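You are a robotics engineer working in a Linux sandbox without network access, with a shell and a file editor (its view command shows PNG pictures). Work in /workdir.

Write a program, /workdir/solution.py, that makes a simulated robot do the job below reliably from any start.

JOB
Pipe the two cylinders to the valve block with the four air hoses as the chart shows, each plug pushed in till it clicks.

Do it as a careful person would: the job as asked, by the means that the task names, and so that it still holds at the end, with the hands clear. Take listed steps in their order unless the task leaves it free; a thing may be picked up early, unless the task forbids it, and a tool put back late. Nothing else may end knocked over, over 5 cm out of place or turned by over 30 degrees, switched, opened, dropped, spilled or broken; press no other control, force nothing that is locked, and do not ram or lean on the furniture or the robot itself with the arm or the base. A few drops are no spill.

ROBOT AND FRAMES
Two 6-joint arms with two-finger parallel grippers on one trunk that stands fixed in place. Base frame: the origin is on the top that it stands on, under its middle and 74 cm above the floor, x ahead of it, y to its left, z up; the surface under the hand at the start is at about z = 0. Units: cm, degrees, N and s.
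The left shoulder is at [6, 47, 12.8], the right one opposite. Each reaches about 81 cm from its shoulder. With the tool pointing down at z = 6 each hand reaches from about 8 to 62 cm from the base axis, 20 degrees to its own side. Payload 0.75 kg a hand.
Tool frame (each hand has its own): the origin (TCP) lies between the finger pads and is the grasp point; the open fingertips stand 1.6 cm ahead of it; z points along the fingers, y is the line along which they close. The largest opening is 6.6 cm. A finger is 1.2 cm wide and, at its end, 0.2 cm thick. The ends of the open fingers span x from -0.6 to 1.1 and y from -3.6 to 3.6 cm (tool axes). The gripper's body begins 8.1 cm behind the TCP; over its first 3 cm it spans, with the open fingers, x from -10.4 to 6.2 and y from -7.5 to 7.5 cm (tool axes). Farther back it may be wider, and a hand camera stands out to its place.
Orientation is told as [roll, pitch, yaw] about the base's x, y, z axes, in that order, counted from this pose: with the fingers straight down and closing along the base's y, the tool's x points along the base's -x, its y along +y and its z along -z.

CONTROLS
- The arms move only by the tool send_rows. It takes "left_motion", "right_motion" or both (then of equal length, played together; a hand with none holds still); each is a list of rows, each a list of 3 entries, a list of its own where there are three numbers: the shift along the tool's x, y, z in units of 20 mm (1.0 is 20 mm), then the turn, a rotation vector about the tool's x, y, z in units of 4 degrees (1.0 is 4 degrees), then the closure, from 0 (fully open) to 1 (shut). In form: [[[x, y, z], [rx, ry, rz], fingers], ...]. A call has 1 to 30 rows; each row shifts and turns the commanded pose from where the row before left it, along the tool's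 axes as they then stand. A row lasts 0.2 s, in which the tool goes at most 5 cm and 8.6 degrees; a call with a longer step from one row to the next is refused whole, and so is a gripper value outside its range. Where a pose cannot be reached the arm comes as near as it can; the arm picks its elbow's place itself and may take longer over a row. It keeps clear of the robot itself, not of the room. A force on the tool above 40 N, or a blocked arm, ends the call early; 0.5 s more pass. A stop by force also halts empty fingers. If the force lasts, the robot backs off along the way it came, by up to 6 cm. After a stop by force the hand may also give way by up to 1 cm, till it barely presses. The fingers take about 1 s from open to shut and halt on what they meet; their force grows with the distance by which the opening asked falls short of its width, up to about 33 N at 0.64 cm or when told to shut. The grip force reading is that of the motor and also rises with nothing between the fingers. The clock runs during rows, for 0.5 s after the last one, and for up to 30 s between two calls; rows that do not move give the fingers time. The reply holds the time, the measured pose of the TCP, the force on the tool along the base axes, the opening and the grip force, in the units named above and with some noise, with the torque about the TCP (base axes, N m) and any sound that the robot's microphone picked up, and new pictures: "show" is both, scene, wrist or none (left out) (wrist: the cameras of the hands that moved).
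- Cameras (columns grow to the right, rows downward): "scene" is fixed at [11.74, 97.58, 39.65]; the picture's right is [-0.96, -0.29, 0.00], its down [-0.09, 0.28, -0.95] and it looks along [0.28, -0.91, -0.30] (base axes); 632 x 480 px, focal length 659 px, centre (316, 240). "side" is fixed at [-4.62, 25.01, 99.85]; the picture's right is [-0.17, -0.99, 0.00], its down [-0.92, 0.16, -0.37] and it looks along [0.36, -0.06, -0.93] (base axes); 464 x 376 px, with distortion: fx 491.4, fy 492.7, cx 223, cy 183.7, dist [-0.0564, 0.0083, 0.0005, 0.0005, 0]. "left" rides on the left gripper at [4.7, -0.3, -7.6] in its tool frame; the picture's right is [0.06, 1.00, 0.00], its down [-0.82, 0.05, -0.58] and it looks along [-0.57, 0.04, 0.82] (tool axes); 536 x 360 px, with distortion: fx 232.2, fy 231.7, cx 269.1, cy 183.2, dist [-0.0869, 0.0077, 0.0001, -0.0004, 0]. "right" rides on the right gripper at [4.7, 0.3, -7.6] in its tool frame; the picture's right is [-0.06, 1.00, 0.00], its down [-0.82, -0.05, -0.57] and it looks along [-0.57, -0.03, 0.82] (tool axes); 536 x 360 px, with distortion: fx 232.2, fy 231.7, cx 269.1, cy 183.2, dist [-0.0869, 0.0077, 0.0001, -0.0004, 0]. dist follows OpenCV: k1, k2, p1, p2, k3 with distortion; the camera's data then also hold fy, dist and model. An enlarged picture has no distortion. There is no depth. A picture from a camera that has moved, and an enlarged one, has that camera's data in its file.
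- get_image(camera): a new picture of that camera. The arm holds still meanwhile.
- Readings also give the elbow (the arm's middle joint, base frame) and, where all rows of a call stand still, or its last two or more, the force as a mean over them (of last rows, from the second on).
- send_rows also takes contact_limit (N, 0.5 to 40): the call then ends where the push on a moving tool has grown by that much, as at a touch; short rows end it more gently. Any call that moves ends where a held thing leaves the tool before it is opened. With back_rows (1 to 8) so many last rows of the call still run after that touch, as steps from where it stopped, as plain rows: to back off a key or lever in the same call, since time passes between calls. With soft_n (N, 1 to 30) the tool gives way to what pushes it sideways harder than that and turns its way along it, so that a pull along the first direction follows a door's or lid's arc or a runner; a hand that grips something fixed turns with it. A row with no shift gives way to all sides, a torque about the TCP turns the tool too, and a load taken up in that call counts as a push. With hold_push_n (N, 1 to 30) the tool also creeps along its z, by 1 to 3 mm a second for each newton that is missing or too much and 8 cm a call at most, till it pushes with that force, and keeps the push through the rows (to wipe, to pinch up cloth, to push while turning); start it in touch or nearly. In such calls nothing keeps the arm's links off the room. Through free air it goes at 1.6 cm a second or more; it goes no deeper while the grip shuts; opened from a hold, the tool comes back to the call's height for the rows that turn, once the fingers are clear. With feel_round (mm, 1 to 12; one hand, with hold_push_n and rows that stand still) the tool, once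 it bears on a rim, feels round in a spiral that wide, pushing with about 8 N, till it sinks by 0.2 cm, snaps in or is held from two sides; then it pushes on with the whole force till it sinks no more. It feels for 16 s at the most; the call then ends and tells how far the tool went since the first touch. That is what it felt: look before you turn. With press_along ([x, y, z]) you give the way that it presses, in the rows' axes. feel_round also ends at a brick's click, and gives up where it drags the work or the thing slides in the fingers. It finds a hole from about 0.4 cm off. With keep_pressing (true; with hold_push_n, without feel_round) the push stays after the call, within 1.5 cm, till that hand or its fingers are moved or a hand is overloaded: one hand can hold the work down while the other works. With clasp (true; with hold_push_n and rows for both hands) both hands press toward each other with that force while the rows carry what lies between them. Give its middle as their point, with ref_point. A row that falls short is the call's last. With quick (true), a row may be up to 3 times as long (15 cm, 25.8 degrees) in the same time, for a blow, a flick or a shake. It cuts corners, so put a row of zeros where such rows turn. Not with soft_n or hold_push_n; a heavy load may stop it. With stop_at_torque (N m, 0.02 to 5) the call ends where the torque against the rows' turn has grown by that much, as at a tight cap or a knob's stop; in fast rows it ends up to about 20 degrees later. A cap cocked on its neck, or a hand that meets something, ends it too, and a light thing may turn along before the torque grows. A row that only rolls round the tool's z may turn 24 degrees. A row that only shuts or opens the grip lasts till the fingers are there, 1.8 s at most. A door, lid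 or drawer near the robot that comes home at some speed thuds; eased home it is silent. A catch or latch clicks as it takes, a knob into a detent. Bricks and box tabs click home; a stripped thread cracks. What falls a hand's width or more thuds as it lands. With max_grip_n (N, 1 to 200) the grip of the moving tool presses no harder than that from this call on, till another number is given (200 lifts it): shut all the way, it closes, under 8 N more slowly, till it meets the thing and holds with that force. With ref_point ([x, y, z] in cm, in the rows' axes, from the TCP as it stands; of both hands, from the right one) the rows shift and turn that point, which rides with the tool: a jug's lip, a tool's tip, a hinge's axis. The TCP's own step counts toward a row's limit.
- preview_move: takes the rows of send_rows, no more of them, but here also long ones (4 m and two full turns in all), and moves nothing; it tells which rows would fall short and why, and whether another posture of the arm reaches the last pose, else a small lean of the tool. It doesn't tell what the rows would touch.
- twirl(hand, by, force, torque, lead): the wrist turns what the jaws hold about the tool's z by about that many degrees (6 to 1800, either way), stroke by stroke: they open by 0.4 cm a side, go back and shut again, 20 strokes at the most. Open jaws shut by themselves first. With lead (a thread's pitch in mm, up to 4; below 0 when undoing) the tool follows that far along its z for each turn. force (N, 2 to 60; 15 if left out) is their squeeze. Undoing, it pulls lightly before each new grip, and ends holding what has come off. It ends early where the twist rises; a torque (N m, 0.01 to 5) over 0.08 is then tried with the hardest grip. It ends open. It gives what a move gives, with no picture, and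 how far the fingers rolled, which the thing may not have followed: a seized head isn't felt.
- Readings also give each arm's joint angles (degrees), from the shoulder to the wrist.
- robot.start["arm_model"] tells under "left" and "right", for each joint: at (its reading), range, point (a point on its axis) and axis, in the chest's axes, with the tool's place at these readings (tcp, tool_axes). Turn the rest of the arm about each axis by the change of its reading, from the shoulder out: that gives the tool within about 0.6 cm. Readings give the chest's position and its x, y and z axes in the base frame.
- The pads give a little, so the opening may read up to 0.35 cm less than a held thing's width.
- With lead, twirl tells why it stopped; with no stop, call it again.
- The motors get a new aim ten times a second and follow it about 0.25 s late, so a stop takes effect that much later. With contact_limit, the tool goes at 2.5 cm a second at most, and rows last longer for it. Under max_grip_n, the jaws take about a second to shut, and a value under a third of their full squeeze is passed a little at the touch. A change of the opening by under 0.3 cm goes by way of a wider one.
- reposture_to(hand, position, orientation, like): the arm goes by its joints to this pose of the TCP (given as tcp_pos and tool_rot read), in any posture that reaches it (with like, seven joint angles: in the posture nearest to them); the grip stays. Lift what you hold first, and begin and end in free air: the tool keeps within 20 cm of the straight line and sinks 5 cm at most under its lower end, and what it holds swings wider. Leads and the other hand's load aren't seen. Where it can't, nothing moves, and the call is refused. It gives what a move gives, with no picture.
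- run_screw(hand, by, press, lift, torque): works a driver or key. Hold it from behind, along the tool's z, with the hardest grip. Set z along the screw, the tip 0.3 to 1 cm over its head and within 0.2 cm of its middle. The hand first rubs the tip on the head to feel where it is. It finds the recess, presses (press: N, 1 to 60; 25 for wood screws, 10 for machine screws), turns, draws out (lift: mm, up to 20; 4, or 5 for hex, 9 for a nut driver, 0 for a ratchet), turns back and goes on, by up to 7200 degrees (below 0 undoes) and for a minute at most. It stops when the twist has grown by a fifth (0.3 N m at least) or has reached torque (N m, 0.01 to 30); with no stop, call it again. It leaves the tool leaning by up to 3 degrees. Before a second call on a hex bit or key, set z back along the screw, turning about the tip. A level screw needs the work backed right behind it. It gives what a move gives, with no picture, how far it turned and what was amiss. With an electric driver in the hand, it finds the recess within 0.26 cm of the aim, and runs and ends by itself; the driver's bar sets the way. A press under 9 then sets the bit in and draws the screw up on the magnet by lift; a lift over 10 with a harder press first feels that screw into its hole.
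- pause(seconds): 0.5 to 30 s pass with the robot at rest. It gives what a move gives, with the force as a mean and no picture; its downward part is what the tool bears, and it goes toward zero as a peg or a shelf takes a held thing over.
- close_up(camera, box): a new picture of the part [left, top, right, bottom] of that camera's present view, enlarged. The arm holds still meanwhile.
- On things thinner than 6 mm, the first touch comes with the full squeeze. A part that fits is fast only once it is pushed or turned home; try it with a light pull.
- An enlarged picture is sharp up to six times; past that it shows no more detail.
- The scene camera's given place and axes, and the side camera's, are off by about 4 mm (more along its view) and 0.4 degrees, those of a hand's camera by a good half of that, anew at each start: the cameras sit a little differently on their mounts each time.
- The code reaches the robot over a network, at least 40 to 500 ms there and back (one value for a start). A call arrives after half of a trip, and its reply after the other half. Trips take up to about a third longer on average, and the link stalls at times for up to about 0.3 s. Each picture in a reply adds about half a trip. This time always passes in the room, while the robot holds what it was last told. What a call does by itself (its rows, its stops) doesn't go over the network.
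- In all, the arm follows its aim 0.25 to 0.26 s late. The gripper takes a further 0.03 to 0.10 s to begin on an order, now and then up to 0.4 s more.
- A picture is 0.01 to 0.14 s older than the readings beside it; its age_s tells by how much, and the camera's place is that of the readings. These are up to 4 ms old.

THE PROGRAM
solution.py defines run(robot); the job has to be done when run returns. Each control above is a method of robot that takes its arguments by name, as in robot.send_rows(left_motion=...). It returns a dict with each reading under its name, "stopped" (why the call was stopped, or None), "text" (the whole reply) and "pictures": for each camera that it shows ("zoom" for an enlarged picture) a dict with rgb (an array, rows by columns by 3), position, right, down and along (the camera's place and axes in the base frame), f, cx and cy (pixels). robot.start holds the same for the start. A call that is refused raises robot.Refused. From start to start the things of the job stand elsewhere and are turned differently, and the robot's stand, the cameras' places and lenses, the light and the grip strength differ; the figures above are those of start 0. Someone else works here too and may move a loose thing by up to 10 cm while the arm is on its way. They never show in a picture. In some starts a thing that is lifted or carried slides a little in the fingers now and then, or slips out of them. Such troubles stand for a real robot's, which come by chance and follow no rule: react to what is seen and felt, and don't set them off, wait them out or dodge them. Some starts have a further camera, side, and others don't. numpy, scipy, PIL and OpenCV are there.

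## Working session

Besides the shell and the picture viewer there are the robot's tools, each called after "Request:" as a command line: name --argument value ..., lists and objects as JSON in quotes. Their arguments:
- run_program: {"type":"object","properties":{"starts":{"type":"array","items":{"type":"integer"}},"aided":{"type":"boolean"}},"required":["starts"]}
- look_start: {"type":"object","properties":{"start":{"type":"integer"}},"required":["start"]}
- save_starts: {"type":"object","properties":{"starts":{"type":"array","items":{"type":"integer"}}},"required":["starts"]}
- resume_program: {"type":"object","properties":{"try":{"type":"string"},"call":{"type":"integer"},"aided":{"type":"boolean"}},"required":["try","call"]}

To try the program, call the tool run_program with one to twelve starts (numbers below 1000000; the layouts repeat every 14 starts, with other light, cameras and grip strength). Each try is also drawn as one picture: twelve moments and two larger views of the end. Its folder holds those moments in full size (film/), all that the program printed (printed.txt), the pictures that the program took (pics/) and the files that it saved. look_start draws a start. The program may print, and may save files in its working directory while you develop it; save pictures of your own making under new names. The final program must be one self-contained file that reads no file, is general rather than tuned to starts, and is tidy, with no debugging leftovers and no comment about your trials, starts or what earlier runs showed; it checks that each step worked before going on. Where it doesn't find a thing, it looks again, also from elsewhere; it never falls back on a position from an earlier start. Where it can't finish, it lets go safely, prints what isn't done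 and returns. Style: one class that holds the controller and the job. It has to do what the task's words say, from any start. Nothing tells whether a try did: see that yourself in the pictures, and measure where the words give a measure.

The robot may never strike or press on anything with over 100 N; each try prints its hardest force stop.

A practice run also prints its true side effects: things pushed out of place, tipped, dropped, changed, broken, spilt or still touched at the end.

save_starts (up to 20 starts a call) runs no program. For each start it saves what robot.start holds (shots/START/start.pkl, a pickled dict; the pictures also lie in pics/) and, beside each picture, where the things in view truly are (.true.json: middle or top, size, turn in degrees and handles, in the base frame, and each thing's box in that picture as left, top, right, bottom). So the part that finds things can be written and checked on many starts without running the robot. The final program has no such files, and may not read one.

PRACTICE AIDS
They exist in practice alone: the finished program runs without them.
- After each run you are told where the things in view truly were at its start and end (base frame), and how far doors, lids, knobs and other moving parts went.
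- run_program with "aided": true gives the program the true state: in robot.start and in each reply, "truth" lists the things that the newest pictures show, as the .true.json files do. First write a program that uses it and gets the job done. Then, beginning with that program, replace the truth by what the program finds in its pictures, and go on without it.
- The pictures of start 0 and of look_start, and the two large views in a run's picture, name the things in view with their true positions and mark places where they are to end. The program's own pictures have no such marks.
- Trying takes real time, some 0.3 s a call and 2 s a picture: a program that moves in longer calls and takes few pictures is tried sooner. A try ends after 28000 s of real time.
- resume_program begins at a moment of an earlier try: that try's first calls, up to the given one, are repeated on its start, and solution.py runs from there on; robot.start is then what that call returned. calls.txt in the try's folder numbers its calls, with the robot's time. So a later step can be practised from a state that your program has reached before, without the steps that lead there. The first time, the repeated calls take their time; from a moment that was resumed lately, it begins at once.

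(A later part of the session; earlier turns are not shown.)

Request:
run_program --starts '[127,132,113,118,124,29,54,57,43,34,26,48]' --aided true

```text
start 127: the program ran to its end; ended at 471 s after 311 calls; force stops 0; side effects: none; picture: runs/055_start127/film.png
truly, at the start (base frame, cm): blue air hose middle [36.3, 7.5, 0.4]; blue hose plug middle [35.4, 28.4, 0.6], turned 0.0 degrees; blue hose plug middle [36.6, -13.5, 0.6], turned 180.0 degrees; yellow air hose middle [32.0, 5.7, 0.3]; yellow hose plug middle [31.3, 26.7, 0.6], turned 2.0 degrees; yellow hose plug middle [32.4, -15.3, 0.6], turned -179.0 degrees; red air hose middle [41.6, 14.4, 0.3]; red hose plug middle [41.7, 35.4, 0.6], turned 0.0 degrees; red hose plug middle [41.4, -6.5, 0.6], turned 180.0 degrees; black air hose middle [37.3, 21.3, 0.3]; black hose plug middle [40.5, 41.7, 0.7], turned 179.0 degrees; black hose plug middle [33.6, 0.9, 0.7], turned 178.0 degrees; plug-in relay middle [26.8, -22.8, 2.0], turned -90.0 degrees; air line chart middle [53.2, 15.0, 13.3], turned -90.0 degrees; red fuse middle [20.8, -22.8, 1.9], turned -90.0 degrees; plug-in relay middle [26.8, -27.6, 2.0], turned -90.0 degrees
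truly, at the end (base frame, cm): blue air hose middle [26.5, 21.9, 12.2]; blue hose plug middle [18.3, 20.3, 5.9], turned -31.0 degrees; blue hose plug middle [24.0, 31.5, 5.9], turned 49.0 degrees; yellow air hose middle [14.8, 4.6, 11.4]; yellow hose plug middle [18.3, 16.7, 5.9], turned -19.0 degrees; yellow hose plug middle [17.6, -1.5, 5.9], turned 47.0 degrees; red air hose middle [23.7, 22.0, 10.8]; red hose plug middle [17.4, 31.5, 5.9], turned 38.0 degrees; red hose plug middle [18.3, 13.1, 5.9], turned 164.0 degrees; black air hose middle [26.4, 2.5, 5.7]; black hose plug middle [23.9, -1.6, 5.9], turned -38.0 degrees; black hose plug middle [18.3, 9.6, 5.8], turned 94.0 degrees; plug-in relay middle [26.8, -37.2, 2.0], turned -90.0 degrees; power converter middle [20.8, -37.2, 1.8], turned -90.0 degrees; plug-in relay middle [26.8, -32.4, 2.0], turned -90.0 degrees; logic card middle [20.8, -32.4, 2.3], turned -90.0 degrees
DONE {'LIFT DOWN': 'black', 'LIFT UP': 'yellow', '4': 'black', '3': 'red', '2': 'yellow', '1': 'blue', 'LID DOWN': 'blue', 'LID UP': 'red'} 0

start 132: the program ran to its end; ended at 523 s after 370 calls; force stops 0; side effects: none; picture: runs/055_start132/film.png
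truly, at the start (base frame, cm): blue air hose middle [34.4, 24.4, 0.4]; blue hose plug middle [30.4, 45.0, 0.6], turned -168.0 degrees; blue hose plug middle [38.2, 3.8, 0.6], turned 6.0 degrees; yellow air hose middle [31.4, 15.0, 0.3]; yellow hose plug middle [29.4, 35.8, 0.6], turned 12.0 degrees; yellow hose plug middle [31.5, -6.0, 0.6], turned -180.0 degrees; red air hose middle [39.9, 14.1, 0.3]; red hose plug middle [40.0, 35.1, 0.6], turned 0.0 degrees; red hose plug middle [39.7, -6.9, 0.6], turned 180.0 degrees; black air hose middle [35.4, 15.2, 0.3]; black hose plug middle [36.7, 36.1, 0.6], turned 178.0 degrees; black hose plug middle [34.7, -5.7, 0.6], turned -1.0 degrees; leaflet middle [52.2, -63.0, 13.3], turned -90.0 degrees; plug-in relay middle [26.8, -37.2, 2.0], turned -90.0 degrees; main board middle [38.8, -30.0, 2.5], turned -90.0 degrees; relay unit chassis middle [25.3, -56.0, 4.1], turned -90.0 degrees
truly, at the end (base frame, cm): blue air hose middle [25.9, 21.5, 11.8]; blue hose plug middle [18.3, 20.3, 5.9], turned -20.0 degrees; blue hose plug middle [24.0, 31.5, 5.9], turned 39.0 degrees; yellow air hose middle [14.5, 4.5, 10.8]; yellow hose plug middle [18.3, 16.8, 5.8], turned -12.0 degrees; yellow hose plug middle [17.6, -1.5, 5.8], turned 8.0 degrees; red air hose middle [23.6, 21.2, 10.6]; red hose plug middle [17.5, 31.4, 5.9], turned 20.0 degrees; red hose plug middle [18.3, 13.1, 5.8], turned 150.0 degrees; black air hose middle [27.3, 2.9, 7.0]; black hose plug middle [23.9, -1.5, 5.8], turned -43.0 degrees; black hose plug middle [18.3, 9.5, 5.9], turned 111.0 degrees; plug-in relay middle [26.8, -37.2, 2.0], turned -90.0 degrees; power converter middle [20.8, -37.2, 1.8], turned -90.0 degrees; plug-in relay middle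 [26.8, -32.4, 2.0], turned -90.0 degrees; logic card middle [20.8, -32.4, 2.3], turned -90.0 degrees
DONE {'LIFT DOWN': 'black', 'LIFT UP': 'yellow', '4': 'black', '3': 'red', '2': 'yellow', '1': 'blue', 'LID DOWN': 'blue', 'LID UP': 'red'} 0

start 113: the program ran to its end; ended at 709 s after 441 calls; force stops 1, the hardest at 40 N; side effects: none; picture: runs/055_start113/film.png
truly, at the start (base frame, cm): blue air hose middle [36.3, 7.5, 0.4]; blue hose plug middle [35.4, 28.4, 0.6], turned 0.0 degrees; blue hose plug middle [36.6, -13.5, 0.6], turned 180.0 degrees; yellow air hose middle [32.0, 5.7, 0.3]; yellow hose plug middle [31.3, 26.7, 0.6], turned 2.0 degrees; yellow hose plug middle [32.4, -15.3, 0.6], turned -179.0 degrees; red air hose middle [41.6, 14.4, 0.3]; red hose plug middle [41.7, 35.4, 0.6], turned 0.0 degrees; red hose plug middle [41.4, -6.5, 0.6], turned 180.0 degrees; black air hose middle [37.3, 21.3, 0.3]; black hose plug middle [40.5, 41.7, 0.7], turned 179.0 degrees; black hose plug middle [33.6, 0.9, 0.7], turned 178.0 degrees; leaflet middle [52.2, -63.0, 13.3], turned -90.0 degrees; plug-in relay middle [26.8, -37.2, 2.0], turned -90.0 degrees; main board middle [38.8, -30.0, 2.5], turned -90.0 degrees; relay unit chassis middle [25.3, -56.0, 4.1], turned -90.0 degrees
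truly, at the end (base frame, cm): blue air hose middle [25.9, 21.5, 8.6]; blue hose plug middle [18.3, 20.3, 5.9], turned 162.0 degrees; blue hose plug middle [24.0, 31.5, 5.9], turned 169.0 degrees; yellow air hose middle [15.4, 5.2, 9.1]; yellow hose plug middle [18.3, 16.7, 5.9], turned -17.0 degrees; yellow hose plug middle [17.5, -1.5, 5.8], turned 38.0 degrees; red air hose middle [21.9, 18.6, 9.1]; red hose plug middle [17.5, 31.4, 5.9], turned 26.0 degrees; red hose plug middle [18.2, 13.1, 5.9], turned 147.0 degrees; black air hose middle [20.4, 5.6, 16.0]; black hose plug middle [23.9, -1.4, 6.2], turned -27.0 degrees; black hose plug middle [18.3, 9.5, 5.9], turned -19.0 degrees; plug-in relay middle [26.8, -37.2, 2.0], turned -90.0 degrees; power converter middle [20.8, -37.2, 1.8], turned -90.0 degrees; plug-in relay middle [26.8, -32.4, 2.0], turned -90.0 degrees; logic card middle [20.8, -32.4, 2.3], turned -90.0 degrees
    > TROUBLE stopped in row 6 (left hand): the force on the tool passed its limit at 40 N (the readings are from after the stop); the commanded pose     > TROUBLE the plug has slipped in the fingers
DONE {'LIFT DOWN': 'black', 'LIFT UP': 'yellow', '4': 'black', '3': 'red', '2': 'yellow', '1': 'blue', 'LID DOWN': 'blue', 'LID UP': 'red'} 0

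start 118: the program ran to its end; ended at 588 s after 331 calls; force stops 0; side effects: none; picture: runs/055_start118/film.png
truly, at the start (base frame, cm): blue air hose middle [34.4, 24.4, 0.4]; blue hose plug middle [30.4, 45.0, 0.6], turned -168.0 degrees; blue hose plug middle [38.2, 3.8, 0.6], turned 6.0 degrees; yellow air hose middle [31.4, 15.0, 0.3]; yellow hose plug middle [29.4, 35.8, 0.6], turned 12.0 degrees; yellow hose plug middle [31.5, -6.0, 0.6], turned -180.0 degrees; red air hose middle [39.9, 14.1, 0.3]; red hose plug middle [40.0, 35.1, 0.6], turned 0.0 degrees; red hose plug middle [39.7, -6.9, 0.6], turned 180.0 degrees; black air hose middle [35.4, 15.2, 0.3]; black hose plug middle [36.7, 36.1, 0.6], turned 178.0 degrees; black hose plug middle [34.7, -5.7, 0.6], turned -1.0 degrees; leaflet middle [52.2, -63.0, 13.3], turned -90.0 degrees; plug-in relay middle [26.8, -37.2, 2.0], turned -90.0 degrees; main board middle [38.8, -30.0, 2.5], turned -90.0 degrees; relay unit chassis middle [25.3, -56.0, 4.1], turned -90.0 degrees
truly, at the end (base frame, cm): blue air hose middle [26.1, 21.3, 11.5]; blue hose plug middle [18.3, 20.3, 5.9], turned -21.0 degrees; blue hose plug middle [24.0, 31.5, 5.9], turned 38.0 degrees; yellow air hose middle [14.7, 4.9, 11.1]; yellow hose plug middle [18.3, 16.8, 5.9], turned -15.0 degrees; yellow hose plug middle [17.6, -1.5, 5.9], turned 27.0 degrees; red air hose middle [23.4, 21.4, 10.2]; red hose plug middle [17.5, 31.4, 5.9], turned 21.0 degrees; red hose plug middle [18.2, 13.1, 5.9], turned 168.0 degrees; black air hose middle [26.9, 3.1, 5.9]; black hose plug middle [23.9, -1.6, 5.9], turned -43.0 degrees; black hose plug middle [18.2, 9.6, 5.8], turned 115.0 degrees; plug-in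 relay middle [26.8, -37.2, 2.0], turned -90.0 degrees; power converter middle [20.8, -37.2, 1.8], turned -90.0 degrees; plug-in relay middle [26.8, -32.4, 2.0], turned -90.0 degrees; logic card middle [20.8, -32.4, 2.3], turned -90.0 degrees
DONE {'LIFT DOWN': 'black', 'LIFT UP': 'yellow', '4': 'black', '3': 'red', '2': 'yellow', '1': 'blue', 'LID DOWN': 'blue', 'LID UP': 'red'} 0

start 124: the program ran to its end; ended at 508 s after 401 calls; force stops 2, the hardest at 53 N; side effects: none; picture: runs/055_start124/film.png
truly, at the start (base frame, cm): blue air hose middle [38.4, 15.0, 0.3]; blue hose plug middle [38.5, 36.0, 0.6], turned 180.0 degrees; blue hose plug middle [38.5, -6.0, 0.6], turned 0.0 degrees; yellow air hose middle [29.7, 7.4, 0.3]; yellow hose plug middle [30.9, 28.3, 0.6], turned -4.0 degrees; yellow hose plug middle [28.3, -13.6, 0.6], turned 176.0 degrees; red air hose middle [41.8, 15.0, 0.3]; red hose plug middle [41.7, 36.0, 0.6], turned 0.0 degrees; red hose plug middle [41.7, -6.0, 0.6], turned 180.0 degrees; black air hose middle [34.4, 21.0, 0.3]; black hose plug middle [32.5, 41.9, 0.7], turned -175.0 degrees; black hose plug middle [36.4, 0.1, 0.7], turned 5.0 degrees; leaflet middle [52.2, -63.0, 13.3], turned -90.0 degrees; plug-in relay middle [26.8, -37.2, 2.0], turned -90.0 degrees; main board middle [38.8, -30.0, 2.5], turned -90.0 degrees; relay unit chassis middle [25.3, -56.0, 4.1], turned -90.0 degrees
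truly, at the end (base frame, cm): blue air hose middle [26.9, 22.2, 8.4]; blue hose plug middle [18.3, 20.3, 5.9], turned -31.0 degrees; blue hose plug middle [24.0, 31.5, 5.9], turned 21.0 degrees; yellow air hose middle [15.0, 4.7, 12.0]; yellow hose plug middle [18.3, 16.7, 5.9], turned -13.0 degrees; yellow hose plug middle [17.5, -1.5, 5.8], turned 25.0 degrees; red air hose middle [21.5, 18.7, 10.0]; red hose plug middle [17.5, 31.4, 5.9], turned 39.0 degrees; red hose plug middle [18.3, 13.1, 5.9], turned 162.0 degrees; black air hose middle [27.2, 3.4, 6.8]; black hose plug middle [23.9, -1.6, 5.9], turned -32.0 degrees; black hose plug middle [18.3, 9.5, 5.9], turned 109.0 degrees; plug-in relay middle [26.8, -37.2, 2.0], turned -90.0 degrees; power converter middle [20.8, -37.2, 1.8], turned -90.0 degrees; plug-in relay middle [26.8, -32.4, 2.0], turned -90.0 degrees; logic card middle [20.8, -32.4, 2.3], turned -90.0 degrees
    > TROUBLE stopped in row 29 (left hand): the force on the tool passed its limit at 40 N (the readings are from after the stop); the commanded pose    > TROUBLE stopped in row 1 (left hand): the force on the tool passed its limit at 53 N (the readings are from after the stop); the commanded pose DONE {'LIFT DOWN': 'black', 'LIFT UP': 'yellow', '4': 'black', '3': 'red', '2': 'yellow', '1': 'blue', 'LID DOWN': 'blue', 'LID UP': 'red'} 0

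start 29: the program ran to its end; ended at 445 s after 313 calls; force stops 0; side effects: none; picture: runs/055_start29/film.png
truly, at the start (base frame, cm): blue air hose middle [36.3, 7.5, 0.4]; blue hose plug middle [35.4, 28.5, 0.6], turned 0.0 degrees; blue hose plug middle [36.6, -13.5, 0.6], turned 180.0 degrees; yellow air hose middle [32.0, 5.7, 0.3]; yellow hose plug middle [31.3, 26.7, 0.6], turned 2.0 degrees; yellow hose plug middle [32.4, -15.2, 0.6], turned -179.0 degrees; red air hose middle [41.6, 14.5, 0.3]; red hose plug middle [41.7, 35.4, 0.6], turned 0.0 degrees; red hose plug middle [41.4, -6.5, 0.6], turned 180.0 degrees; black air hose middle [37.3, 21.3, 0.3]; black hose plug middle [40.5, 41.7, 0.7], turned 179.0 degrees; black hose plug middle [33.6, 0.9, 0.7], turned 178.0 degrees; plug-in relay middle [26.8, -22.8, 2.0], turned -90.0 degrees; air line chart middle [53.2, 15.0, 13.3], turned -90.0 degrees; red fuse middle [20.8, -22.8, 1.9], turned -90.0 degrees; plug-in relay middle [26.8, -27.6, 2.0], turned -90.0 degrees
truly, at the end (base frame, cm): blue air hose middle [26.7, 22.4, 12.3]; blue hose plug middle [18.3, 20.3, 5.9], turned -22.0 degrees; blue hose plug middle [24.0, 31.5, 5.9], turned 34.0 degrees; yellow air hose middle [14.8, 3.7, 10.0]; yellow hose plug middle [18.3, 16.7, 5.9], turned -15.0 degrees; yellow hose plug middle [17.5, -1.5, 5.8], turned 6.0 degrees; red air hose middle [22.7, 23.1, 13.7]; red hose plug middle [17.5, 31.4, 5.9], turned 24.0 degrees; red hose plug middle [18.2, 13.1, 5.9], turned 162.0 degrees; black air hose middle [26.9, 3.1, 5.9]; black hose plug middle [23.9, -1.5, 5.8], turned -39.0 degrees; black hose plug middle [18.3, 9.6, 5.8], turned 129.0 degrees; plug-in relay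 middle [26.8, -37.2, 2.0], turned -90.0 degrees; power converter middle [20.8, -37.2, 1.8], turned -90.0 degrees; plug-in relay middle [26.8, -32.4, 2.0], turned -90.0 degrees; logic card middle [20.8, -32.4, 2.3], turned -90.0 degrees
DONE {'LIFT DOWN': 'black', 'LIFT UP': 'yellow', '4': 'black', '3': 'red', '2': 'yellow', '1': 'blue', 'LID DOWN': 'blue', 'LID UP': 'red'} 0

start 54: the program ran to its end; ended at 559 s after 400 calls; force stops 1, the hardest at 40 N; side effects: none; picture: runs/055_start54/film.png
truly, at the start (base frame, cm): blue air hose middle [38.4, 15.0, 0.3]; blue hose plug middle [38.5, 36.0, 0.6], turned 180.0 degrees; blue hose plug middle [38.5, -6.0, 0.6], turned 0.0 degrees; yellow air hose middle [29.7, 7.4, 0.3]; yellow hose plug middle [30.9, 28.3, 0.6], turned -4.0 degrees; yellow hose plug middle [28.3, -13.6, 0.6], turned 176.0 degrees; red air hose middle [41.8, 15.0, 0.3]; red hose plug middle [41.7, 36.0, 0.6], turned 0.0 degrees; red hose plug middle [41.7, -6.0, 0.6], turned 180.0 degrees; black air hose middle [34.4, 21.0, 0.3]; black hose plug middle [32.5, 41.9, 0.7], turned -175.0 degrees; black hose plug middle [36.4, 0.1, 0.7], turned 5.0 degrees; leaflet middle [52.2, -63.0, 13.3], turned -90.0 degrees; plug-in relay middle [26.8, -37.2, 2.0], turned -90.0 degrees; main board middle [38.8, -30.0, 2.5], turned -90.0 degrees; relay unit chassis middle [25.3, -56.0, 4.1], turned -90.0 degrees
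truly, at the end (base frame, cm): blue air hose middle [27.1, 21.8, 9.3]; blue hose plug middle [18.3, 20.3, 5.9], turned -32.0 degrees; blue hose plug middle [24.0, 31.5, 5.9], turned 43.0 degrees; yellow air hose middle [15.0, 4.9, 13.8]; yellow hose plug middle [18.3, 16.7, 5.9], turned -19.0 degrees; yellow hose plug middle [17.5, -1.6, 5.9], turned -7.0 degrees; red air hose middle [15.8, 18.2, 7.8]; red hose plug middle [17.5, 31.4, 5.9], turned -38.0 degrees; red hose plug middle [18.2, 13.1, 5.9], turned 141.0 degrees; black air hose middle [26.8, 3.1, 6.0]; black hose plug middle [23.9, -1.6, 5.9], turned -28.0 degrees; black hose plug middle [18.3, 9.6, 5.8], turned 105.0 degrees; plug-in relay middle [26.8, -37.2, 2.0], turned -90.0 degrees; power converter middle [20.8, -37.2, 1.8], turned -90.0 degrees; plug-in relay middle [26.8, -32.4, 2.0], turned -90.0 degrees; logic card middle [20.8, -32.4, 2.3], turned -90.0 degrees
    > TROUBLE the plug sits too awkwardly in the fingers
    > TROUBLE the plug has slipped in the fingers
DONE {'LIFT DOWN': 'black', 'LIFT UP': 'yellow', '4': 'black', '3': 'red', '2': 'yellow', '1': 'blue', 'LID DOWN': 'blue', 'LID UP': 'red'} 0

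start 57: the program ran to its end; ended at 442 s after 318 calls; force stops 0; side effects: none; picture: runs/055_start57/film.png
truly, at the start (base frame, cm): blue air hose middle [36.3, 7.5, 0.4]; blue hose plug middle [35.4, 28.5, 0.6], turned 0.0 degrees; blue hose plug middle [36.6, -13.5, 0.6], turned 180.0 degrees; yellow air hose middle [32.0, 5.7, 0.3]; yellow hose plug middle [31.3, 26.7, 0.6], turned 2.0 degrees; yellow hose plug middle [32.4, -15.2, 0.6], turned -179.0 degrees; red air hose middle [41.6, 14.5, 0.3]; red hose plug middle [41.7, 35.4, 0.6], turned 0.0 degrees; red hose plug middle [41.4, -6.5, 0.6], turned 180.0 degrees; black air hose middle [37.3, 21.3, 0.3]; black hose plug middle [40.5, 41.7, 0.7], turned 179.0 degrees; black hose plug middle [33.6, 0.9, 0.7], turned 178.0 degrees; air line chart middle [53.2, 15.0, 13.3], turned -90.0 degrees; plug-in relay middle [26.8, -22.8, 2.0], turned -90.0 degrees; red fuse middle [20.8, -22.8, 1.9], turned -90.0 degrees; plug-in relay middle [26.8, -27.6, 2.0], turned -90.0 degrees
truly, at the end (base frame, cm): blue air hose middle [24.4, 21.4, 12.0]; blue hose plug middle [18.2, 20.3, 5.9], turned -167.0 degrees; blue hose plug middle [24.0, 31.5, 5.9], turned -169.0 degrees; yellow air hose middle [15.0, 3.5, 9.3]; yellow hose plug middle [18.2, 16.7, 5.9], turned -18.0 degrees; yellow hose plug middle [17.6, -1.5, 5.8], turned 13.0 degrees; red air hose middle [23.7, 22.0, 11.2]; red hose plug middle [17.4, 31.5, 5.9], turned 25.0 degrees; red hose plug middle [18.2, 13.1, 5.9], turned 173.0 degrees; black air hose middle [26.8, 3.1, 5.9]; black hose plug middle [23.9, -1.5, 5.8], turned -40.0 degrees; black hose plug middle [18.2, 9.6, 5.8], turned 129.0 degrees; plug-in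 relay middle [26.8, -37.2, 2.0], turned -90.0 degrees; power converter middle [20.8, -37.2, 1.8], turned -90.0 degrees; plug-in relay middle [26.8, -32.4, 2.0], turned -90.0 degrees; logic card middle [20.8, -32.4, 2.3], turned -90.0 degrees
DONE {'LIFT DOWN': 'black', 'LIFT UP': 'yellow', '4': 'black', '3': 'red', '2': 'yellow', '1': 'blue', 'LID DOWN': 'blue', 'LID UP': 'red'} 0

start 43: the program ran to its end; ended at 597 s after 461 calls; force stops 0; side effects: none; picture: runs/055_start43/film.png
truly, at the start (base frame, cm): blue air hose middle [36.3, 7.5, 0.4]; blue hose plug middle [35.4, 28.4, 0.6], turned 0.0 degrees; blue hose plug middle [36.6, -13.5, 0.6], turned 180.0 degrees; yellow air hose middle [32.0, 5.7, 0.3]; yellow hose plug middle [31.3, 26.7, 0.6], turned 2.0 degrees; yellow hose plug middle [32.4, -15.3, 0.6], turned -179.0 degrees; red air hose middle [41.6, 14.4, 0.3]; red hose plug middle [41.7, 35.4, 0.6], turned 0.0 degrees; red hose plug middle [41.4, -6.5, 0.6], turned 180.0 degrees; black air hose middle [37.3, 21.3, 0.3]; black hose plug middle [40.5, 41.7, 0.7], turned 179.0 degrees; black hose plug middle [33.6, 0.9, 0.7], turned 178.0 degrees; leaflet middle [52.2, -63.0, 13.3], turned -90.0 degrees; plug-in relay middle [26.8, -37.2, 2.0], turned -90.0 degrees; main board middle [38.8, -30.0, 2.5], turned -90.0 degrees; relay unit chassis middle [25.3, -56.0, 4.1], turned -90.0 degrees
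truly, at the end (base frame, cm): blue air hose middle [26.4, 22.0, 12.2]; blue hose plug middle [18.3, 20.3, 5.9], turned -22.0 degrees; blue hose plug middle [24.0, 31.5, 5.9], turned 49.0 degrees; yellow air hose middle [14.8, 5.3, 11.3]; yellow hose plug middle [18.4, 16.8, 5.9], turned -15.0 degrees; yellow hose plug middle [17.5, -1.6, 5.9], turned 24.0 degrees; red air hose middle [23.3, 21.7, 9.8]; red hose plug middle [17.5, 31.4, 5.9], turned 26.0 degrees; red hose plug middle [18.2, 13.1, 5.9], turned 163.0 degrees; black air hose middle [26.8, 2.4, 6.7]; black hose plug middle [23.9, -1.6, 6.0], turned -44.0 degrees; black hose plug middle [18.3, 9.5, 5.8], turned 67.0 degrees; plug-in relay middle [26.8, -37.2, 2.0], turned -90.0 degrees; power converter middle [20.8, -37.2, 1.8], turned -90.0 degrees; plug-in relay middle [26.8, -32.4, 2.0], turned -90.0 degrees; logic card middle [20.8, -32.4, 2.3], turned -90.0 degrees
    > TROUBLE another hose was taken along
DONE {'LIFT DOWN': 'black', 'LIFT UP': 'yellow', '4': 'black', '3': 'red', '2': 'yellow', '1': 'blue', 'LID DOWN': 'blue', 'LID UP': 'red'} 0

start 34: the program ran to its end; ended at 541 s after 463 calls; force stops 0; side effects: none; picture: runs/055_start34/film.png
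truly, at the start (base frame, cm): blue air hose middle [34.4, 24.4, 0.4]; blue hose plug middle [30.4, 45.0, 0.6], turned -168.0 degrees; blue hose plug middle [38.2, 3.8, 0.6], turned 6.0 degrees; yellow air hose middle [31.4, 15.0, 0.3]; yellow hose plug middle [29.4, 35.8, 0.6], turned 12.0 degrees; yellow hose plug middle [31.5, -6.0, 0.6], turned -180.0 degrees; red air hose middle [39.9, 14.1, 0.3]; red hose plug middle [40.0, 35.1, 0.6], turned 0.0 degrees; red hose plug middle [39.7, -6.9, 0.6], turned 180.0 degrees; black air hose middle [35.4, 15.2, 0.3]; black hose plug middle [36.7, 36.1, 0.6], turned 178.0 degrees; black hose plug middle [34.7, -5.7, 0.6], turned -1.0 degrees; leaflet middle [52.2, -63.0, 13.3], turned -90.0 degrees; plug-in relay middle [26.8, -37.2, 2.0], turned -90.0 degrees; main board middle [38.8, -30.0, 2.5], turned -90.0 degrees; relay unit chassis middle [25.3, -56.0, 4.1], turned -90.0 degrees
truly, at the end (base frame, cm): blue air hose middle [26.1, 21.9, 12.6]; blue hose plug middle [18.3, 20.3, 5.9], turned -31.0 degrees; blue hose plug middle [24.0, 31.5, 5.9], turned 45.0 degrees; yellow air hose middle [14.6, 4.7, 11.3]; yellow hose plug middle [18.3, 16.7, 5.9], turned -11.0 degrees; yellow hose plug middle [17.5, -1.6, 5.9], turned 20.0 degrees; red air hose middle [23.2, 21.8, 9.6]; red hose plug middle [17.5, 31.4, 5.9], turned 18.0 degrees; red hose plug middle [18.2, 13.1, 5.9], turned -175.0 degrees; black air hose middle [26.9, 3.1, 6.2]; black hose plug middle [23.9, -1.5, 5.8], turned -38.0 degrees; black hose plug middle [18.3, 9.5, 5.9], turned 111.0 degrees; plug-in relay middle [26.8, -37.2, 2.0], turned -90.0 degrees; power converter middle [20.8, -37.2, 1.8], turned -90.0 degrees; plug-in relay middle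 [26.8, -32.4, 2.0], turned -90.0 degrees; logic card middle [20.8, -32.4, 2.3], turned -90.0 degrees
DONE {'LIFT DOWN': 'black', 'LIFT UP': 'yellow', '4': 'black', '3': 'red', '2': 'yellow', '1': 'blue', 'LID DOWN': 'blue', 'LID UP': 'red'} 0

start 26: the program ran to its end; ended at 463 s after 326 calls; force stops 0; side effects: none; picture: runs/055_start26/film.png
truly, at the start (base frame, cm): blue air hose middle [38.4, 15.0, 0.3]; blue hose plug middle [38.5, 36.0, 0.6], turned 180.0 degrees; blue hose plug middle [38.5, -6.0, 0.6], turned 0.0 degrees; yellow air hose middle [29.7, 7.4, 0.3]; yellow hose plug middle [30.9, 28.3, 0.6], turned -4.0 degrees; yellow hose plug middle [28.3, -13.6, 0.6], turned 176.0 degrees; red air hose middle [41.8, 15.0, 0.3]; red hose plug middle [41.7, 36.0, 0.6], turned 0.0 degrees; red hose plug middle [41.7, -6.0, 0.6], turned 180.0 degrees; black air hose middle [34.4, 21.0, 0.3]; black hose plug middle [32.5, 41.9, 0.7], turned -175.0 degrees; black hose plug middle [36.4, 0.1, 0.7], turned 5.0 degrees; leaflet middle [52.2, -63.0, 13.3], turned -90.0 degrees; plug-in relay middle [26.8, -37.2, 2.0], turned -90.0 degrees; main board middle [38.8, -30.0, 2.5], turned -90.0 degrees; relay unit chassis middle [25.3, -56.0, 4.1], turned -90.0 degrees
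truly, at the end (base frame, cm): blue air hose middle [27.1, 22.0, 10.0]; blue hose plug middle [18.3, 20.3, 5.9], turned -40.0 degrees; blue hose plug middle [24.0, 31.5, 5.9], turned 35.0 degrees; yellow air hose middle [14.8, 4.9, 12.3]; yellow hose plug middle [18.3, 16.7, 5.9], turned -17.0 degrees; yellow hose plug middle [17.5, -1.5, 5.8], turned 39.0 degrees; red air hose middle [20.1, 18.1, 10.2]; red hose plug middle [17.5, 31.4, 5.9], turned 22.0 degrees; red hose plug middle [18.2, 13.1, 5.9], turned 148.0 degrees; black air hose middle [27.0, 2.7, 6.7]; black hose plug middle [23.9, -1.6, 5.8], turned -32.0 degrees; black hose plug middle [18.3, 9.5, 5.9], turned 89.0 degrees; plug-in relay middle [26.8, -37.2, 2.0], turned -90.0 degrees; power converter middle [20.8, -37.2, 1.8], turned -90.0 degrees; plug-in relay middle [26.8, -32.4, 2.0], turned -90.0 degrees; logic card middle [20.8, -32.4, 2.3], turned -90.0 degrees
DONE {'LIFT DOWN': 'black', 'LIFT UP': 'yellow', '4': 'black', '3': 'red', '2': 'yellow', '1': 'blue', 'LID DOWN': 'blue', 'LID UP': 'red'} 0

start 48: the program ran to its end; ended at 1063 s after 582 calls; force stops 1, the hardest at 46 N; side effects: none; picture: runs/055_start48/film.png
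truly, at the start (base frame, cm): blue air hose middle [34.4, 24.4, 0.4]; blue hose plug middle [30.4, 45.0, 0.6], turned -168.0 degrees; blue hose plug middle [38.2, 3.8, 0.6], turned 6.0 degrees; yellow air hose middle [31.4, 15.0, 0.3]; yellow hose plug middle [29.4, 35.8, 0.6], turned 12.0 degrees; yellow hose plug middle [31.5, -6.0, 0.6], turned -180.0 degrees; red air hose middle [39.9, 14.1, 0.3]; red hose plug middle [40.0, 35.1, 0.6], turned 0.0 degrees; red hose plug middle [39.7, -6.9, 0.6], turned 180.0 degrees; black air hose middle [35.4, 15.2, 0.3]; black hose plug middle [36.7, 36.1, 0.6], turned 178.0 degrees; black hose plug middle [34.7, -5.7, 0.6], turned -1.0 degrees; leaflet middle [52.2, -63.0, 13.3], turned -90.0 degrees; plug-in relay middle [26.8, -37.2, 2.0], turned -90.0 degrees; main board middle [38.8, -30.0, 2.5], turned -90.0 degrees; relay unit chassis middle [25.3, -56.0, 4.1], turned -90.0 degrees
truly, at the end (base frame, cm): blue air hose middle [26.9, 22.3, 12.3]; blue hose plug middle [18.3, 20.3, 5.9], turned -19.0 degrees; blue hose plug middle [24.0, 31.4, 5.9], turned 37.0 degrees; yellow air hose middle [14.9, 4.6, 10.9]; yellow hose plug middle [18.3, 16.7, 5.9], turned -15.0 degrees; yellow hose plug middle [17.5, -1.6, 5.8], turned 12.0 degrees; red air hose middle [23.2, 24.0, 12.6]; red hose plug middle [17.5, 31.4, 5.9], turned 22.0 degrees; red hose plug middle [18.3, 13.2, 5.8], turned -150.0 degrees; black air hose middle [15.9, 0.3, 12.2]; black hose plug middle [23.9, -1.5, 5.8], turned -44.0 degrees; black hose plug middle [18.2, 9.6, 5.9], turned 127.0 degrees; plug-in relay middle [26.8, -37.2, 2.0], turned -90.0 degrees; power converter middle [20.8, -37.2, 1.8], turned -90.0 degrees; plug-in relay middle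 [26.8, -32.4, 2.0], turned -90.0 degrees; logic card middle [20.8, -32.4, 2.3], turned -90.0 degrees
    > TROUBLE another hose was taken along
    > TROUBLE stopped in row 5 (left hand): the force on the tool passed its limit at 46 N (the readings are from after the stop); the commanded pose DONE {'LIFT DOWN': 'black', 'LIFT UP': 'yellow', '4': 'black', '3': 'red', '2': 'yellow', '1': 'blue', 'LID DOWN': 'blue', 'LID UP': 'red'} 0
```

```bash
cd /workdir/runs; for n in 113 124; do echo "=== $n"; grep -n -B22 -A14 "passed its limit" 055_start$n/trace.txt | cut -d- -f2- | cut -c1-190 | head -75; done; grep -A1 -E "check |heard" 055_start113/trace.txt | grep -E "check |heard" | cut -c1-170
```

```text
=== 113
155 creep<insert 249.1 [ -0.23 -15.75   8.09] F [-0.2, -0.5, -2.8] w 1.15   
156 creep<insert 250.2 [ -0.16 -15.92   8.24] F [0.6, -0.6, -1.8] w 1.15   
157 creep<insert 251.3 [ -0.21 -15.9    8.18] F [2.9, -4.9, 0.1] w 1.15   
158 creep<insert 252.5 [ -0.28 -15.75   8.06] F [1.8, -2.1, -3.0] w 1.15   
    > aim [-0.01  0.05  0.21]
159 enter<insert 253.6 [ -0.38 -15.75   7.72] F [-0.5, 2.3, 1.7] w 1.15   
    > sunk [-0.11  0.06 -0.13]
160 enter<insert 254.9 [ -0.37 -15.83   7.67] F [0.2, 1.6, 3.7] w 1.15   
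    > sunk [-0.12 -0.03 -0.17]
161 enter<insert 256.0 [ -0.36 -15.84   7.64] F [0.2, 1.3, 5.7] w 1.15   
    > sunk [-0.11 -0.04 -0.2 ]
162 enter<insert 263.4 [ -0.26 -15.88   7.24] F [-1.6, 1.1, -1.2] w 1.13  stopped in row 5 (left hand): it sank and bears again, or is held from two sides; the comm ['the left tool went sinc
    > FELT [-0.02 -0.14 -0.59]
163 lead<bear 264.5 [ -0.23 -15.88   7.01] F [1.3, -2.1, 10.6] w 1.13   
    > push 8 [ 0.01 -0.13 -0.82] [-0.05  0.34 -0.1  -0.    0.06 -0.46] False
164 lead<bear 265.7 [ -0.21 -15.87   6.84] F [-0.3, -1.3, 17.2] w 1.13   ['heard: snap']
    > push 12 [ 0.02 -0.12 -0.99] [-0.08  0.55 -0.04  0.23 -0.04 -0.52] False
    > RESULT LIFT UP True [ 0.02 -0.12 -0.99] [ 0.08  1.95  1.13 -1.55 -0.02  0.51]
165 lead<relax 266.8 [ -0.23 -15.88   6.84] F [-0.8, 2.5, 0.7] w 1.13   
166 release<insert 268.1 [ -0.23 -15.89   6.84] F [-0.2, 0.3, 0.1] w 2.44   
167 release<insert 269.6 [  1.29 -13.86   9.46] F [3.0, -4.0, -1.6] w 2.44   
168 release<insert 271.3 [  1.32 -13.75  18.27] F [0.5, -1.2, -3.1] w 2.44   
8.46 17.47] F [-2.7, -0.1, -5.3] w 6.59  stopped in row 6 (left hand): the force on the tool passed its limit at 40 N (the readings 
273:    > TROUBLE stopped in row 6 (left hand): the force on the tool passed its limit at 40 N (the readings are from after the stop); the commanded pose is now the measured one
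274:At 274 s: stopped in row 6 (left hand): the force on the tool passed its limit at 40 N (the readings are from after the stop); the commanded pose is now the measured one
170 lead<relax 274.7 [ 1.93 -8.49 17.49] F [-2.2, -1.2, -6.2] w 6.59   
171 caught_hoses<free_hoses 278.4 [10.5  -4.8  24.11] F [-1.8, 3.3, -2.2] w 6.59   ['heard: pop']
172 PIC caught_hoses<free_hoses ('black', array([  5.6, -16.4,   6.2]), 4)  
173 caught_hoses<free_hoses 282.0 [15.1  23.88 27.05] F [2.6, 0.4, -1.7] w 6.59   
174 PIC caught_hoses<free_hoses ('blue', array([19. , 19.7,  0.7]), 90)  
    > traced [25.2  0.  -0.4] 28.9
175 check_port<connect_all 288.2 [-6.97 -3.74 20.27] F [-0.6, 2.8, -0.7] w 0.94   
176 PIC check_port<connect_all ('yellow', array([0. , 1.7, 5.9]), 2)  
    > check LIFT DOWN [0.96 1.   1.   1.   1.   1.   1.  ] 46
177 check_port<connect_all 290.9 [-12.17   6.94  20.85] F [-0.4, -2.6, 1.5] w 0.94   
178 PIC check_port<connect_all ('yellow', array([0. , 1.7, 5.9]), 2)  
    > check 4 [0.42 0.97 1.   1.   0.   0.   0.  ] 45
179 check_port<connect_all 293.8 [-3.18 11.9  21.21] F [1.5, -4.6, 0.8] w 0.94   
180 PIC check_port<connect_all ('yellow', array([0. , 1.7, 5.9]), 2)  
=== 124
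    > aim [-0.03 -0.2   0.37]
268 enter<insert 322.2 [-1.73 15.61  7.27] F [-2.7, -2.4, 6.6] w 1.15   
    > sunk [ 0.08  0.05 -0.38]
269 lead<bear 323.0 [-1.75 15.62  7.19] F [-1.0, 1.2, 10.0] w 1.15   
    > push 8 [ 0.08  0.06 -0.45] [ 0.09  0.38 -0.04 -0.    0.04  0.4 ] False
270 lead<bear 323.8 [-1.77 15.63  7.06] F [0.3, 0.4, 14.9] w 1.15   
    > push 12 [ 0.06  0.07 -0.58] [ 0.13  0.74 -0.05  0.04 -0.1   0.7 ] False
271 lead<bear 324.6 [-1.77 15.6   6.88] F [0.6, -1.6, 14.0] w 1.15   
    > push 15 [ 0.07  0.06 -0.75] [ 0.2   1.48 -0.15 -0.04 -0.14  0.79] False
272 lead<bear 325.3 [-1.77 15.64  6.69] F [1.2, -1.4, 18.8] w 1.15   ['heard: snap']
    > push 18 [ 0.08  0.12 -0.93] [ 0.31  2.13 -0.1  -0.11 -0.27  1.07] False
273 lead<bear 326.1 [-1.77 15.66  6.63] F [1.2, -2.2, 21.7] w 1.15   
    > push 20 [ 0.09  0.15 -0.98] [ 0.35  2.39 -0.1  -0.13 -0.26  1.02] True
    > RESULT LID UP True [ 0.09  0.15 -0.98] [-0.35  0.97  0.21  1.65 -1.03 -0.96]
274 lead<relax 326.9 [-1.77 15.66  6.64] F [-1.6, 1.5, 7.4] w 1.15   
275 release<insert 327.8 [-1.81 15.57  6.5 ] F [-0.9, -1.9, -0.8] w 2.36   
276 release<insert 329.0 [-4.84 13.57  8.05] F [2.2, 2.3, 0.8] w 2.36   
277 release<insert 330.4 [-5.04 13.57 16.95] F [0.1, 0.9, -1.2] w 2.36   
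    > entry 3 (0.8696956101711218, -5)
278 sighted_plugs<find_plug 334.3 [13.07 19.16 28.47] F [-2.9, 1.4, -2.4] w 6.63   
279 PIC sighted_plugs<find_plug ('blue', array([ 5.7, 16.5,  5.9]), 4)  
    > plug 1.13 [33.18 24.3   0.65] 8 0 (3.0, True)
0.7, -2.1] w 6.63  stopped in row 29 (left hand): the force on the tool passed its limit at 40 N (the reading 
464:    > TROUBLE stopped in row 29 (left hand): the force on the tool passed its limit at 40 N (the readings are from after the stop); the commanded pose is now the measured one
465:At 342 s: stopped in row 29 (left hand): the force on the tool passed its limit at 40 N (the readings are from after the stop); the commanded pose is now the measured one
281 lead<relax 342.3 [32.05 23.91 10.99] F [2.4, -0.2, -2.3] w 6.63   
282 let_go<connect 343.7 [31.97 23.83 11.07] F [1.3, -0.2, -2.5] w 2.46   
283 let_go<connect 344.6 [31.91 23.81 17.41] F [0.0, -1.0, -2.4] w 2.46   
    > entry 3 (0.8696956101711218, -5)
284 sighted_plugs<find_plug 351.1 [12.9  18.96 29.13] F [1.2, 0.2, -2.7] w 6.6   
285 PIC sighted_plugs<find_plug ('blue', array([ 5.7, 16.5,  5.9]), 4)  
    > plug 1.13 [33.23 24.32  0.65] 8 1 (3.0, True)
286 close_in<find_plug 358.3 [32.23 24.1  10.06] F [-26.9, 4.6, 21.4] w 6.6   
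287 PIC close_in<find_plug ('red', array([33.2, 24.4,  0.7]), 90)  
    > near 1.22 [50.93 39.76  0.65] [0.99 0.14 0.  ]
288 PIC measure_lying<close_in ('red', array([33.2, 24.4,  0.7]), 90)  
    > lying [50.85 39.73  0.47] [ 0.98  0.19 -0.  ] 1.0 clutter [0. 0. 0.]
    > grasp 4.0 -32 60 1
479:289 take<connect 359.6 [32.16 23.31 10.29] F [0.3, 0.0, 1.4] w 5.51  stopped in row 1 (left hand): the force on the tool passed its limit at 53 N (the readings 
480:    > TROUBLE stopped in row 1 (left hand): the force on the tool passed its limit at 53 N (the readings are from after the stop); the commanded pose is now the measured one
481:At 360 s: stopped in row 1 (left hand): the force on the tool passed its limit at 53 N (the readings are from after the stop); the commanded pose is now the measured one
290 lead<relax 360.8 [31.95 22.52 10.42] F [-9.0, -1.0, 7.5] w 3.43   
291 let_go<connect 361.7 [31.8  22.39 10.47] F [-11.0, -2.7, 9.3] w 2.55   
292 let_go<connect 362.7 [32.1  23.75 15.9 ] F [-0.3, -0.5, -2.6] w 2.45   
    > entry 3 (0.8696956101711218, -5)
293 sighted_plugs<find_plug 369.4 [12.88 19.02 29.18] F [0.7, 0.1, -2.5] w 6.57   
294 PIC sighted_plugs<find_plug ('blue', array([ 5.7, 16.5,  5.9]), 4)  
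    > plug 1.15 [33.19 24.28  0.65] 8 2 False
    > plug 0.64 [10.93 21.73  0.65] 168 0 False
295 sighted_plugs<find_plug 371.3 [13.91 31.02 27.06] F [3.7, -0.2, 3.1] w 6.57   
296 PIC sighted_plugs<find_plug ('blue', array([ 5.7, 16.5,  5.9]), 4)  
    > plug 1.17 [33.24 24.27  0.65] 8 2 False
297 sighted_plugs<find_plug 374.1 [14.27  3.76 26.45] F [-3.6, 3.9, -3.1] w 6.57   
298 PIC sighted_plugs<find_plug ('blue', array([0. , 5.3, 5.9]), 3)  
    > plug 0.66 [23.02 21.84  0.65] 8 0 False
53 lead<bear 90.8 [  4.74 -16.05   6.56] F [0.8, -3.9, 15.3] w 1.2   ['heard: snap']
89 lead<bear 144.3 [-0.83 -5.04  6.52] F [-1.1, -0.7, 15.6] w 1.17   ['heard: snap']
126 lead<bear 204.1 [-1.01  2.2   6.69] F [3.1, -4.3, 9.2] w 1.2   ['heard: snap']
164 lead<bear 265.7 [ -0.21 -15.87   6.84] F [-0.3, -1.3, 17.2] w 1.13   ['heard: snap']
171 caught_hoses<free_hoses 278.4 [10.5  -4.8  24.11] F [-1.8, 3.3, -2.2] w 6.59   ['heard: pop']
    > check LIFT DOWN [0.96 1.   1.   1.   1.   1.   1.  ] 46
    > check 4 [0.42 0.97 1.   1.   0.   0.   0.  ] 45
    > check 4 [0. 0. 0. 0. 0. 0. 0.] 45
    > check 4 [0.39 0.99 1.   1.   0.   0.   0.  ] 45
    > check 4 [0. 0. 0. 0. 0. 0. 0.] 45
    > check 4 [0. 0. 0. 0. 0. 0. 0.] 44
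    > check 2 [1. 1. 1. 1. 1. 1. 1.] 45
    > check LIFT UP [1. 1. 1. 1. 1. 1. 1.] 45
268 lead<bear 437.4 [-0.8  -5.09  6.58] F [1.1, -2.5, 11.7] w 1.16   ['heard: snap']
306 lead<bear 499.3 [-0.92  5.74  6.72] F [4.2, -7.6, 17.6] w 1.16   ['heard: snap']
341 lead<bear 549.8 [ 6.19 17.6   6.72] F [2.7, -2.7, 11.6] w 1.17   ['heard: snap']
380 lead<bear 612.8 [-1.67 15.65  6.51] F [2.8, -2.8, 16.7] w 1.16   ['heard: snap']
415 lead<bear 666.8 [-1.27 -1.74  6.56] F [1.6, -3.3, 11.2] w 1.17   ['heard: snap']
    > check LIFT DOWN [0.45 0.73 0.7  0.68 0.67 0.78 0.8 ] 44
    > check LIFT DOWN [0.94 1.   1.   1.   1.   1.   1.  ] 44
    > check LIFT UP [1. 1. 1. 1. 1. 1. 1.] 45
    > check 4 [1. 1. 1. 1. 1. 1. 1.] 45
    > check 3 [1. 1. 1. 1. 1. 1. 1.] 45
    > check 2 [1. 1. 1. 1. 1. 1. 1.] 44
    > check 1 [1. 1. 1. 1. 1. 1. 1.] 45
    > check LID DOWN [1. 1. 1. 1. 1. 1. 1.] 45
    > check LID UP [1. 1. 1. 1. 1. 1. 1.] 45
```

```bash
cd /workdir/runs; for n in 54 48; do echo "=== $n"; grep -B22 -A12 "passed its limit" 055_start$n/trace.txt | cut -c1-190 | head -60; done
```

```text
=== 54
    > push 8 [-0.01  0.03 -0.7 ] [ 0.17  0.1   0.07 -0.08 -0.04  0.09] False
296 lead<bear 422.6 [-2.12 15.45  6.71] F [2.2, 1.5, 22.1] w 1.22   
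    > push 12 [-0.06  0.02 -0.73] [ 0.42  0.29  0.08 -0.05 -0.01  0.39] False
297 lead<bear 423.4 [-2.14 15.45  6.66] F [2.0, 0.6, 23.5] w 1.22   
    > push 15 [-0.08  0.03 -0.78] [ 0.5   0.43  0.1  -0.06 -0.06  0.32] False
298 lead<bear 424.2 [-2.17 15.44  6.6 ] F [3.1, 0.1, 25.7] w 1.22   
    > push 18 [-0.11  0.02 -0.84] [ 0.59  0.67  0.05 -0.04 -0.06  0.43] False
299 lead<bear 425.1 [-2.21 15.47  6.44] F [3.9, -0.9, 24.7] w 1.22   
    > push 20 [-0.15  0.08 -0.99] [ 0.65  1.31 -0.05  0.09 -0.05  0.52] False
300 lead<bear 425.9 [-2.23 15.47  6.27] F [3.7, -2.4, 23.8] w 1.14   
    > push 22 [-0.16  0.08 -1.15] [ 0.74  1.75 -0.05  0.07 -0.26  0.52] False
301 lead<bear 426.8 [-2.24 15.49  6.1 ] F [2.7, -3.8, 25.5] w 1.16   
    > push 24 [-0.17  0.13 -1.31] [ 0.8   2.29 -0.05  0.07 -0.39  0.55] False
    > RESULT LID UP False [-0.17  0.13 -1.31] [-0.8   0.84  0.07  1.63 -1.22 -0.49]
302 lead<relax 427.6 [-2.24 15.48  6.1 ] F [5.8, -0.7, 8.6] w 1.16   
303 PIC sight_port<insert ('red', array([-1.1, 16.1,  6.2]), 15)  
    > held [-0.61  0.02 -0.1 ] 54.6 -2.0 [0.68 0.49 0.22 0.98] {'blue'}
    > TROUBLE the plug has slipped in the fingers
At 428 s: the plug has slipped in the fingers
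304 lead<relax 428.9 [-2.24 15.48  6.1 ] F [4.4, -0.8, 7.8] w 1.16   
305 lay_down<let_go 435.8 [16.98 32.2  19.69] F [-3.5, 1.4, -0.3] w 1.16   
306 lay_down<let_go 437.9 [17.45 32.65  1.71] F [-5.7, -3.3, 25.7] w 1.18   
307 lay_down<let_go 438.8 [17.41 32.64  1.46] F [1.8, -0.6, 3.4] w 1.57  stopped in row 1 (left hand): the force on the tool passed its limit at 40 N (the readings 
308 let_go<connect 439.9 [17.29 32.64  1.48] F [-4.0, -1.1, 5.4] w 2.36   
309 let_go<connect 440.9 [17.42 32.53  7.27] F [0.4, -0.2, -2.9] w 2.46   
    > entry LID UP (3.255015166762157, 30)
310 sighted_plugs<find_plug 445.7 [13.09 18.95 28.69] F [-2.0, 0.6, -2.7] w 6.59   
311 PIC sighted_plugs<find_plug ('blue', array([ 5.7, 16.5,  5.9]), 5)  
    > plug 1.16 [26.66 22.85  0.65] 48 0 (1.6, True)
    > plug 1.14 [17.28 32.83  0.65] 88 0 (0.0, True)
312 close_in<find_plug 450.1 [16.94 31.97  8.91] F [0.7, -0.8, 2.6] w 6.59   
313 PIC close_in<find_plug ('red', array([17.4, 32.8,  0.7]), 88)  
    > near 1.16 [35.02 47.96  0.65] [0.03 1.   0.  ]
314 PIC measure_lying<close_in ('red', array([17.4, 32.8,  0.7]), 88)  
    > lying [35.15 48.04  0.7 ] [ 0.09  1.   -0.  ] 1.0 clutter [0. 0. 0.]
=== 48
    > sunk [ 0.05  0.05 -0.27]
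512 enter<insert 925.9 [-1.96 15.65  6.74] F [6.1, 0.5, 6.6] w 1.19   ['the left tool went since the first touch: [0.08, 0.06, -0.43]']
    > FELT [ 0.15  0.14 -0.69]
513 lead<bear 927.0 [-1.93 15.67  6.55] F [5.4, -2.5, 13.3] w 1.19   
    > push 8 [ 0.18  0.17 -0.87] [-0.06  0.51 -0.02 -0.04 -0.21  0.06] False
514 lead<bear 928.3 [-1.96 15.73  6.4 ] F [6.0, -3.8, 18.2] w 1.19   ['heard: snap']
    > push 12 [ 0.15  0.25 -1.02] [ 0.09  0.97  0.06 -0.   -0.33  0.21] False
    > RESULT LID UP True [ 0.15  0.25 -1.02] [-0.09  0.47 -0.17  0.73 -0.54 -0.17]
515 lead<relax 929.4 [-1.96 15.72  6.4 ] F [2.5, -2.7, 6.6] w 1.19   
516 release<insert 930.8 [-2.09 15.8   6.17] F [0.4, -1.6, -0.5] w 2.36   
517 release<insert 932.5 [-5.58 13.95  6.92] F [1.6, 2.0, 1.3] w 2.36   
518 release<insert 934.1 [-5.72 13.88 15.62] F [-0.3, 0.3, -1.2] w 2.36   
    > entry 3 (0.7908889957162061, -5)
519 sighted_plugs<find_plug 938.9 [13.15 19.56 28.43] F [-3.7, 0.9, -1.2] w 6.6   
520 PIC sighted_plugs<find_plug ('blue', array([ 5.7, 16.4,  5.9]), 5)  
    > plug 1.13 [30.02 23.4   0.65] -24 0 (0.5, True)
521 close_in<find_plug 945.8 [29.27 23.07  8.73] F [-0.7, 0.6, 2.2] w 6.6   
522 PIC close_in<find_plug ('red', array([29.7, 23.6,  0.7]), 90)  
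    > near 1.24 [49.42 37.99  0.65] [ 0.91 -0.41  0.  ]
523 PIC measure_lying<close_in ('red', array([29.7, 23.6,  0.7]), 90)  
    > lying [49.37 38.03  0.99] [ 0.92 -0.39  0.  ] 1.0 clutter [0. 0. 0.]
    > grasp 0.0 0 60 1
524 take<connect 949.4 [29.31 23.19  7.08] F [-2.6, 0.5, -0.4] w 2.46  stopped in row 5 (left hand): the force on the tool passed its limit at 46 N (the readings 
    > TROUBLE stopped in row 5 (left hand): the force on the tool passed its limit at 46 N (the readings are from after the stop); the commanded pose is now the measured one
At 949 s: stopped in row 5 (left hand): the force on the tool passed its limit at 46 N (the readings are from after the stop); the commanded pose is now the measured one
525 lead<relax 951.3 [29.41 23.2   7.19] F [-2.2, 0.4, -1.2] w 3.43   
526 let_go<connect 953.0 [29.42 23.16  7.21] F [-0.5, 0.8, 0.0] w 2.43   
527 let_go<connect 954.4 [29.44 23.4  13.08] F [0.5, 0.6, -4.4] w 2.43   
    > entry 3 (0.7908889957162061, -5)
528 sighted_plugs<find_plug 961.3 [13.18 18.82 29.  ] F [-3.5, 1.6, -2.6] w 6.6   
529 PIC sighted_plugs<find_plug ('blue', array([ 5.7, 16.4,  5.9]), 5)  
    > plug 1.12 [30.04 23.62  0.65] -24 1 (0.0, True)
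530 close_in<find_plug 968.2 [29.24 23.74  8.83] F [0.4, -0.3, 1.8] w 6.6   
531 PIC close_in<find_plug ('red', array([29.7, 23.6,  0.7]), 90) [([54.2, 15.5, 13.3], -93.0)] 
    > near 1.23 [49.34 37.96  0.65] [ 0.91 -0.41  0.  ]
532 PIC measure_lying<close_in ('red', array([29.7, 23.6,  0.7]), 90) [([54.2, 15.5, 13.3], -93.0)] 
    > lying [49.37 38.03  1.  ] [ 0.92 -0.39  0.  ] 1.0 clutter [0. 0. 0.]
```

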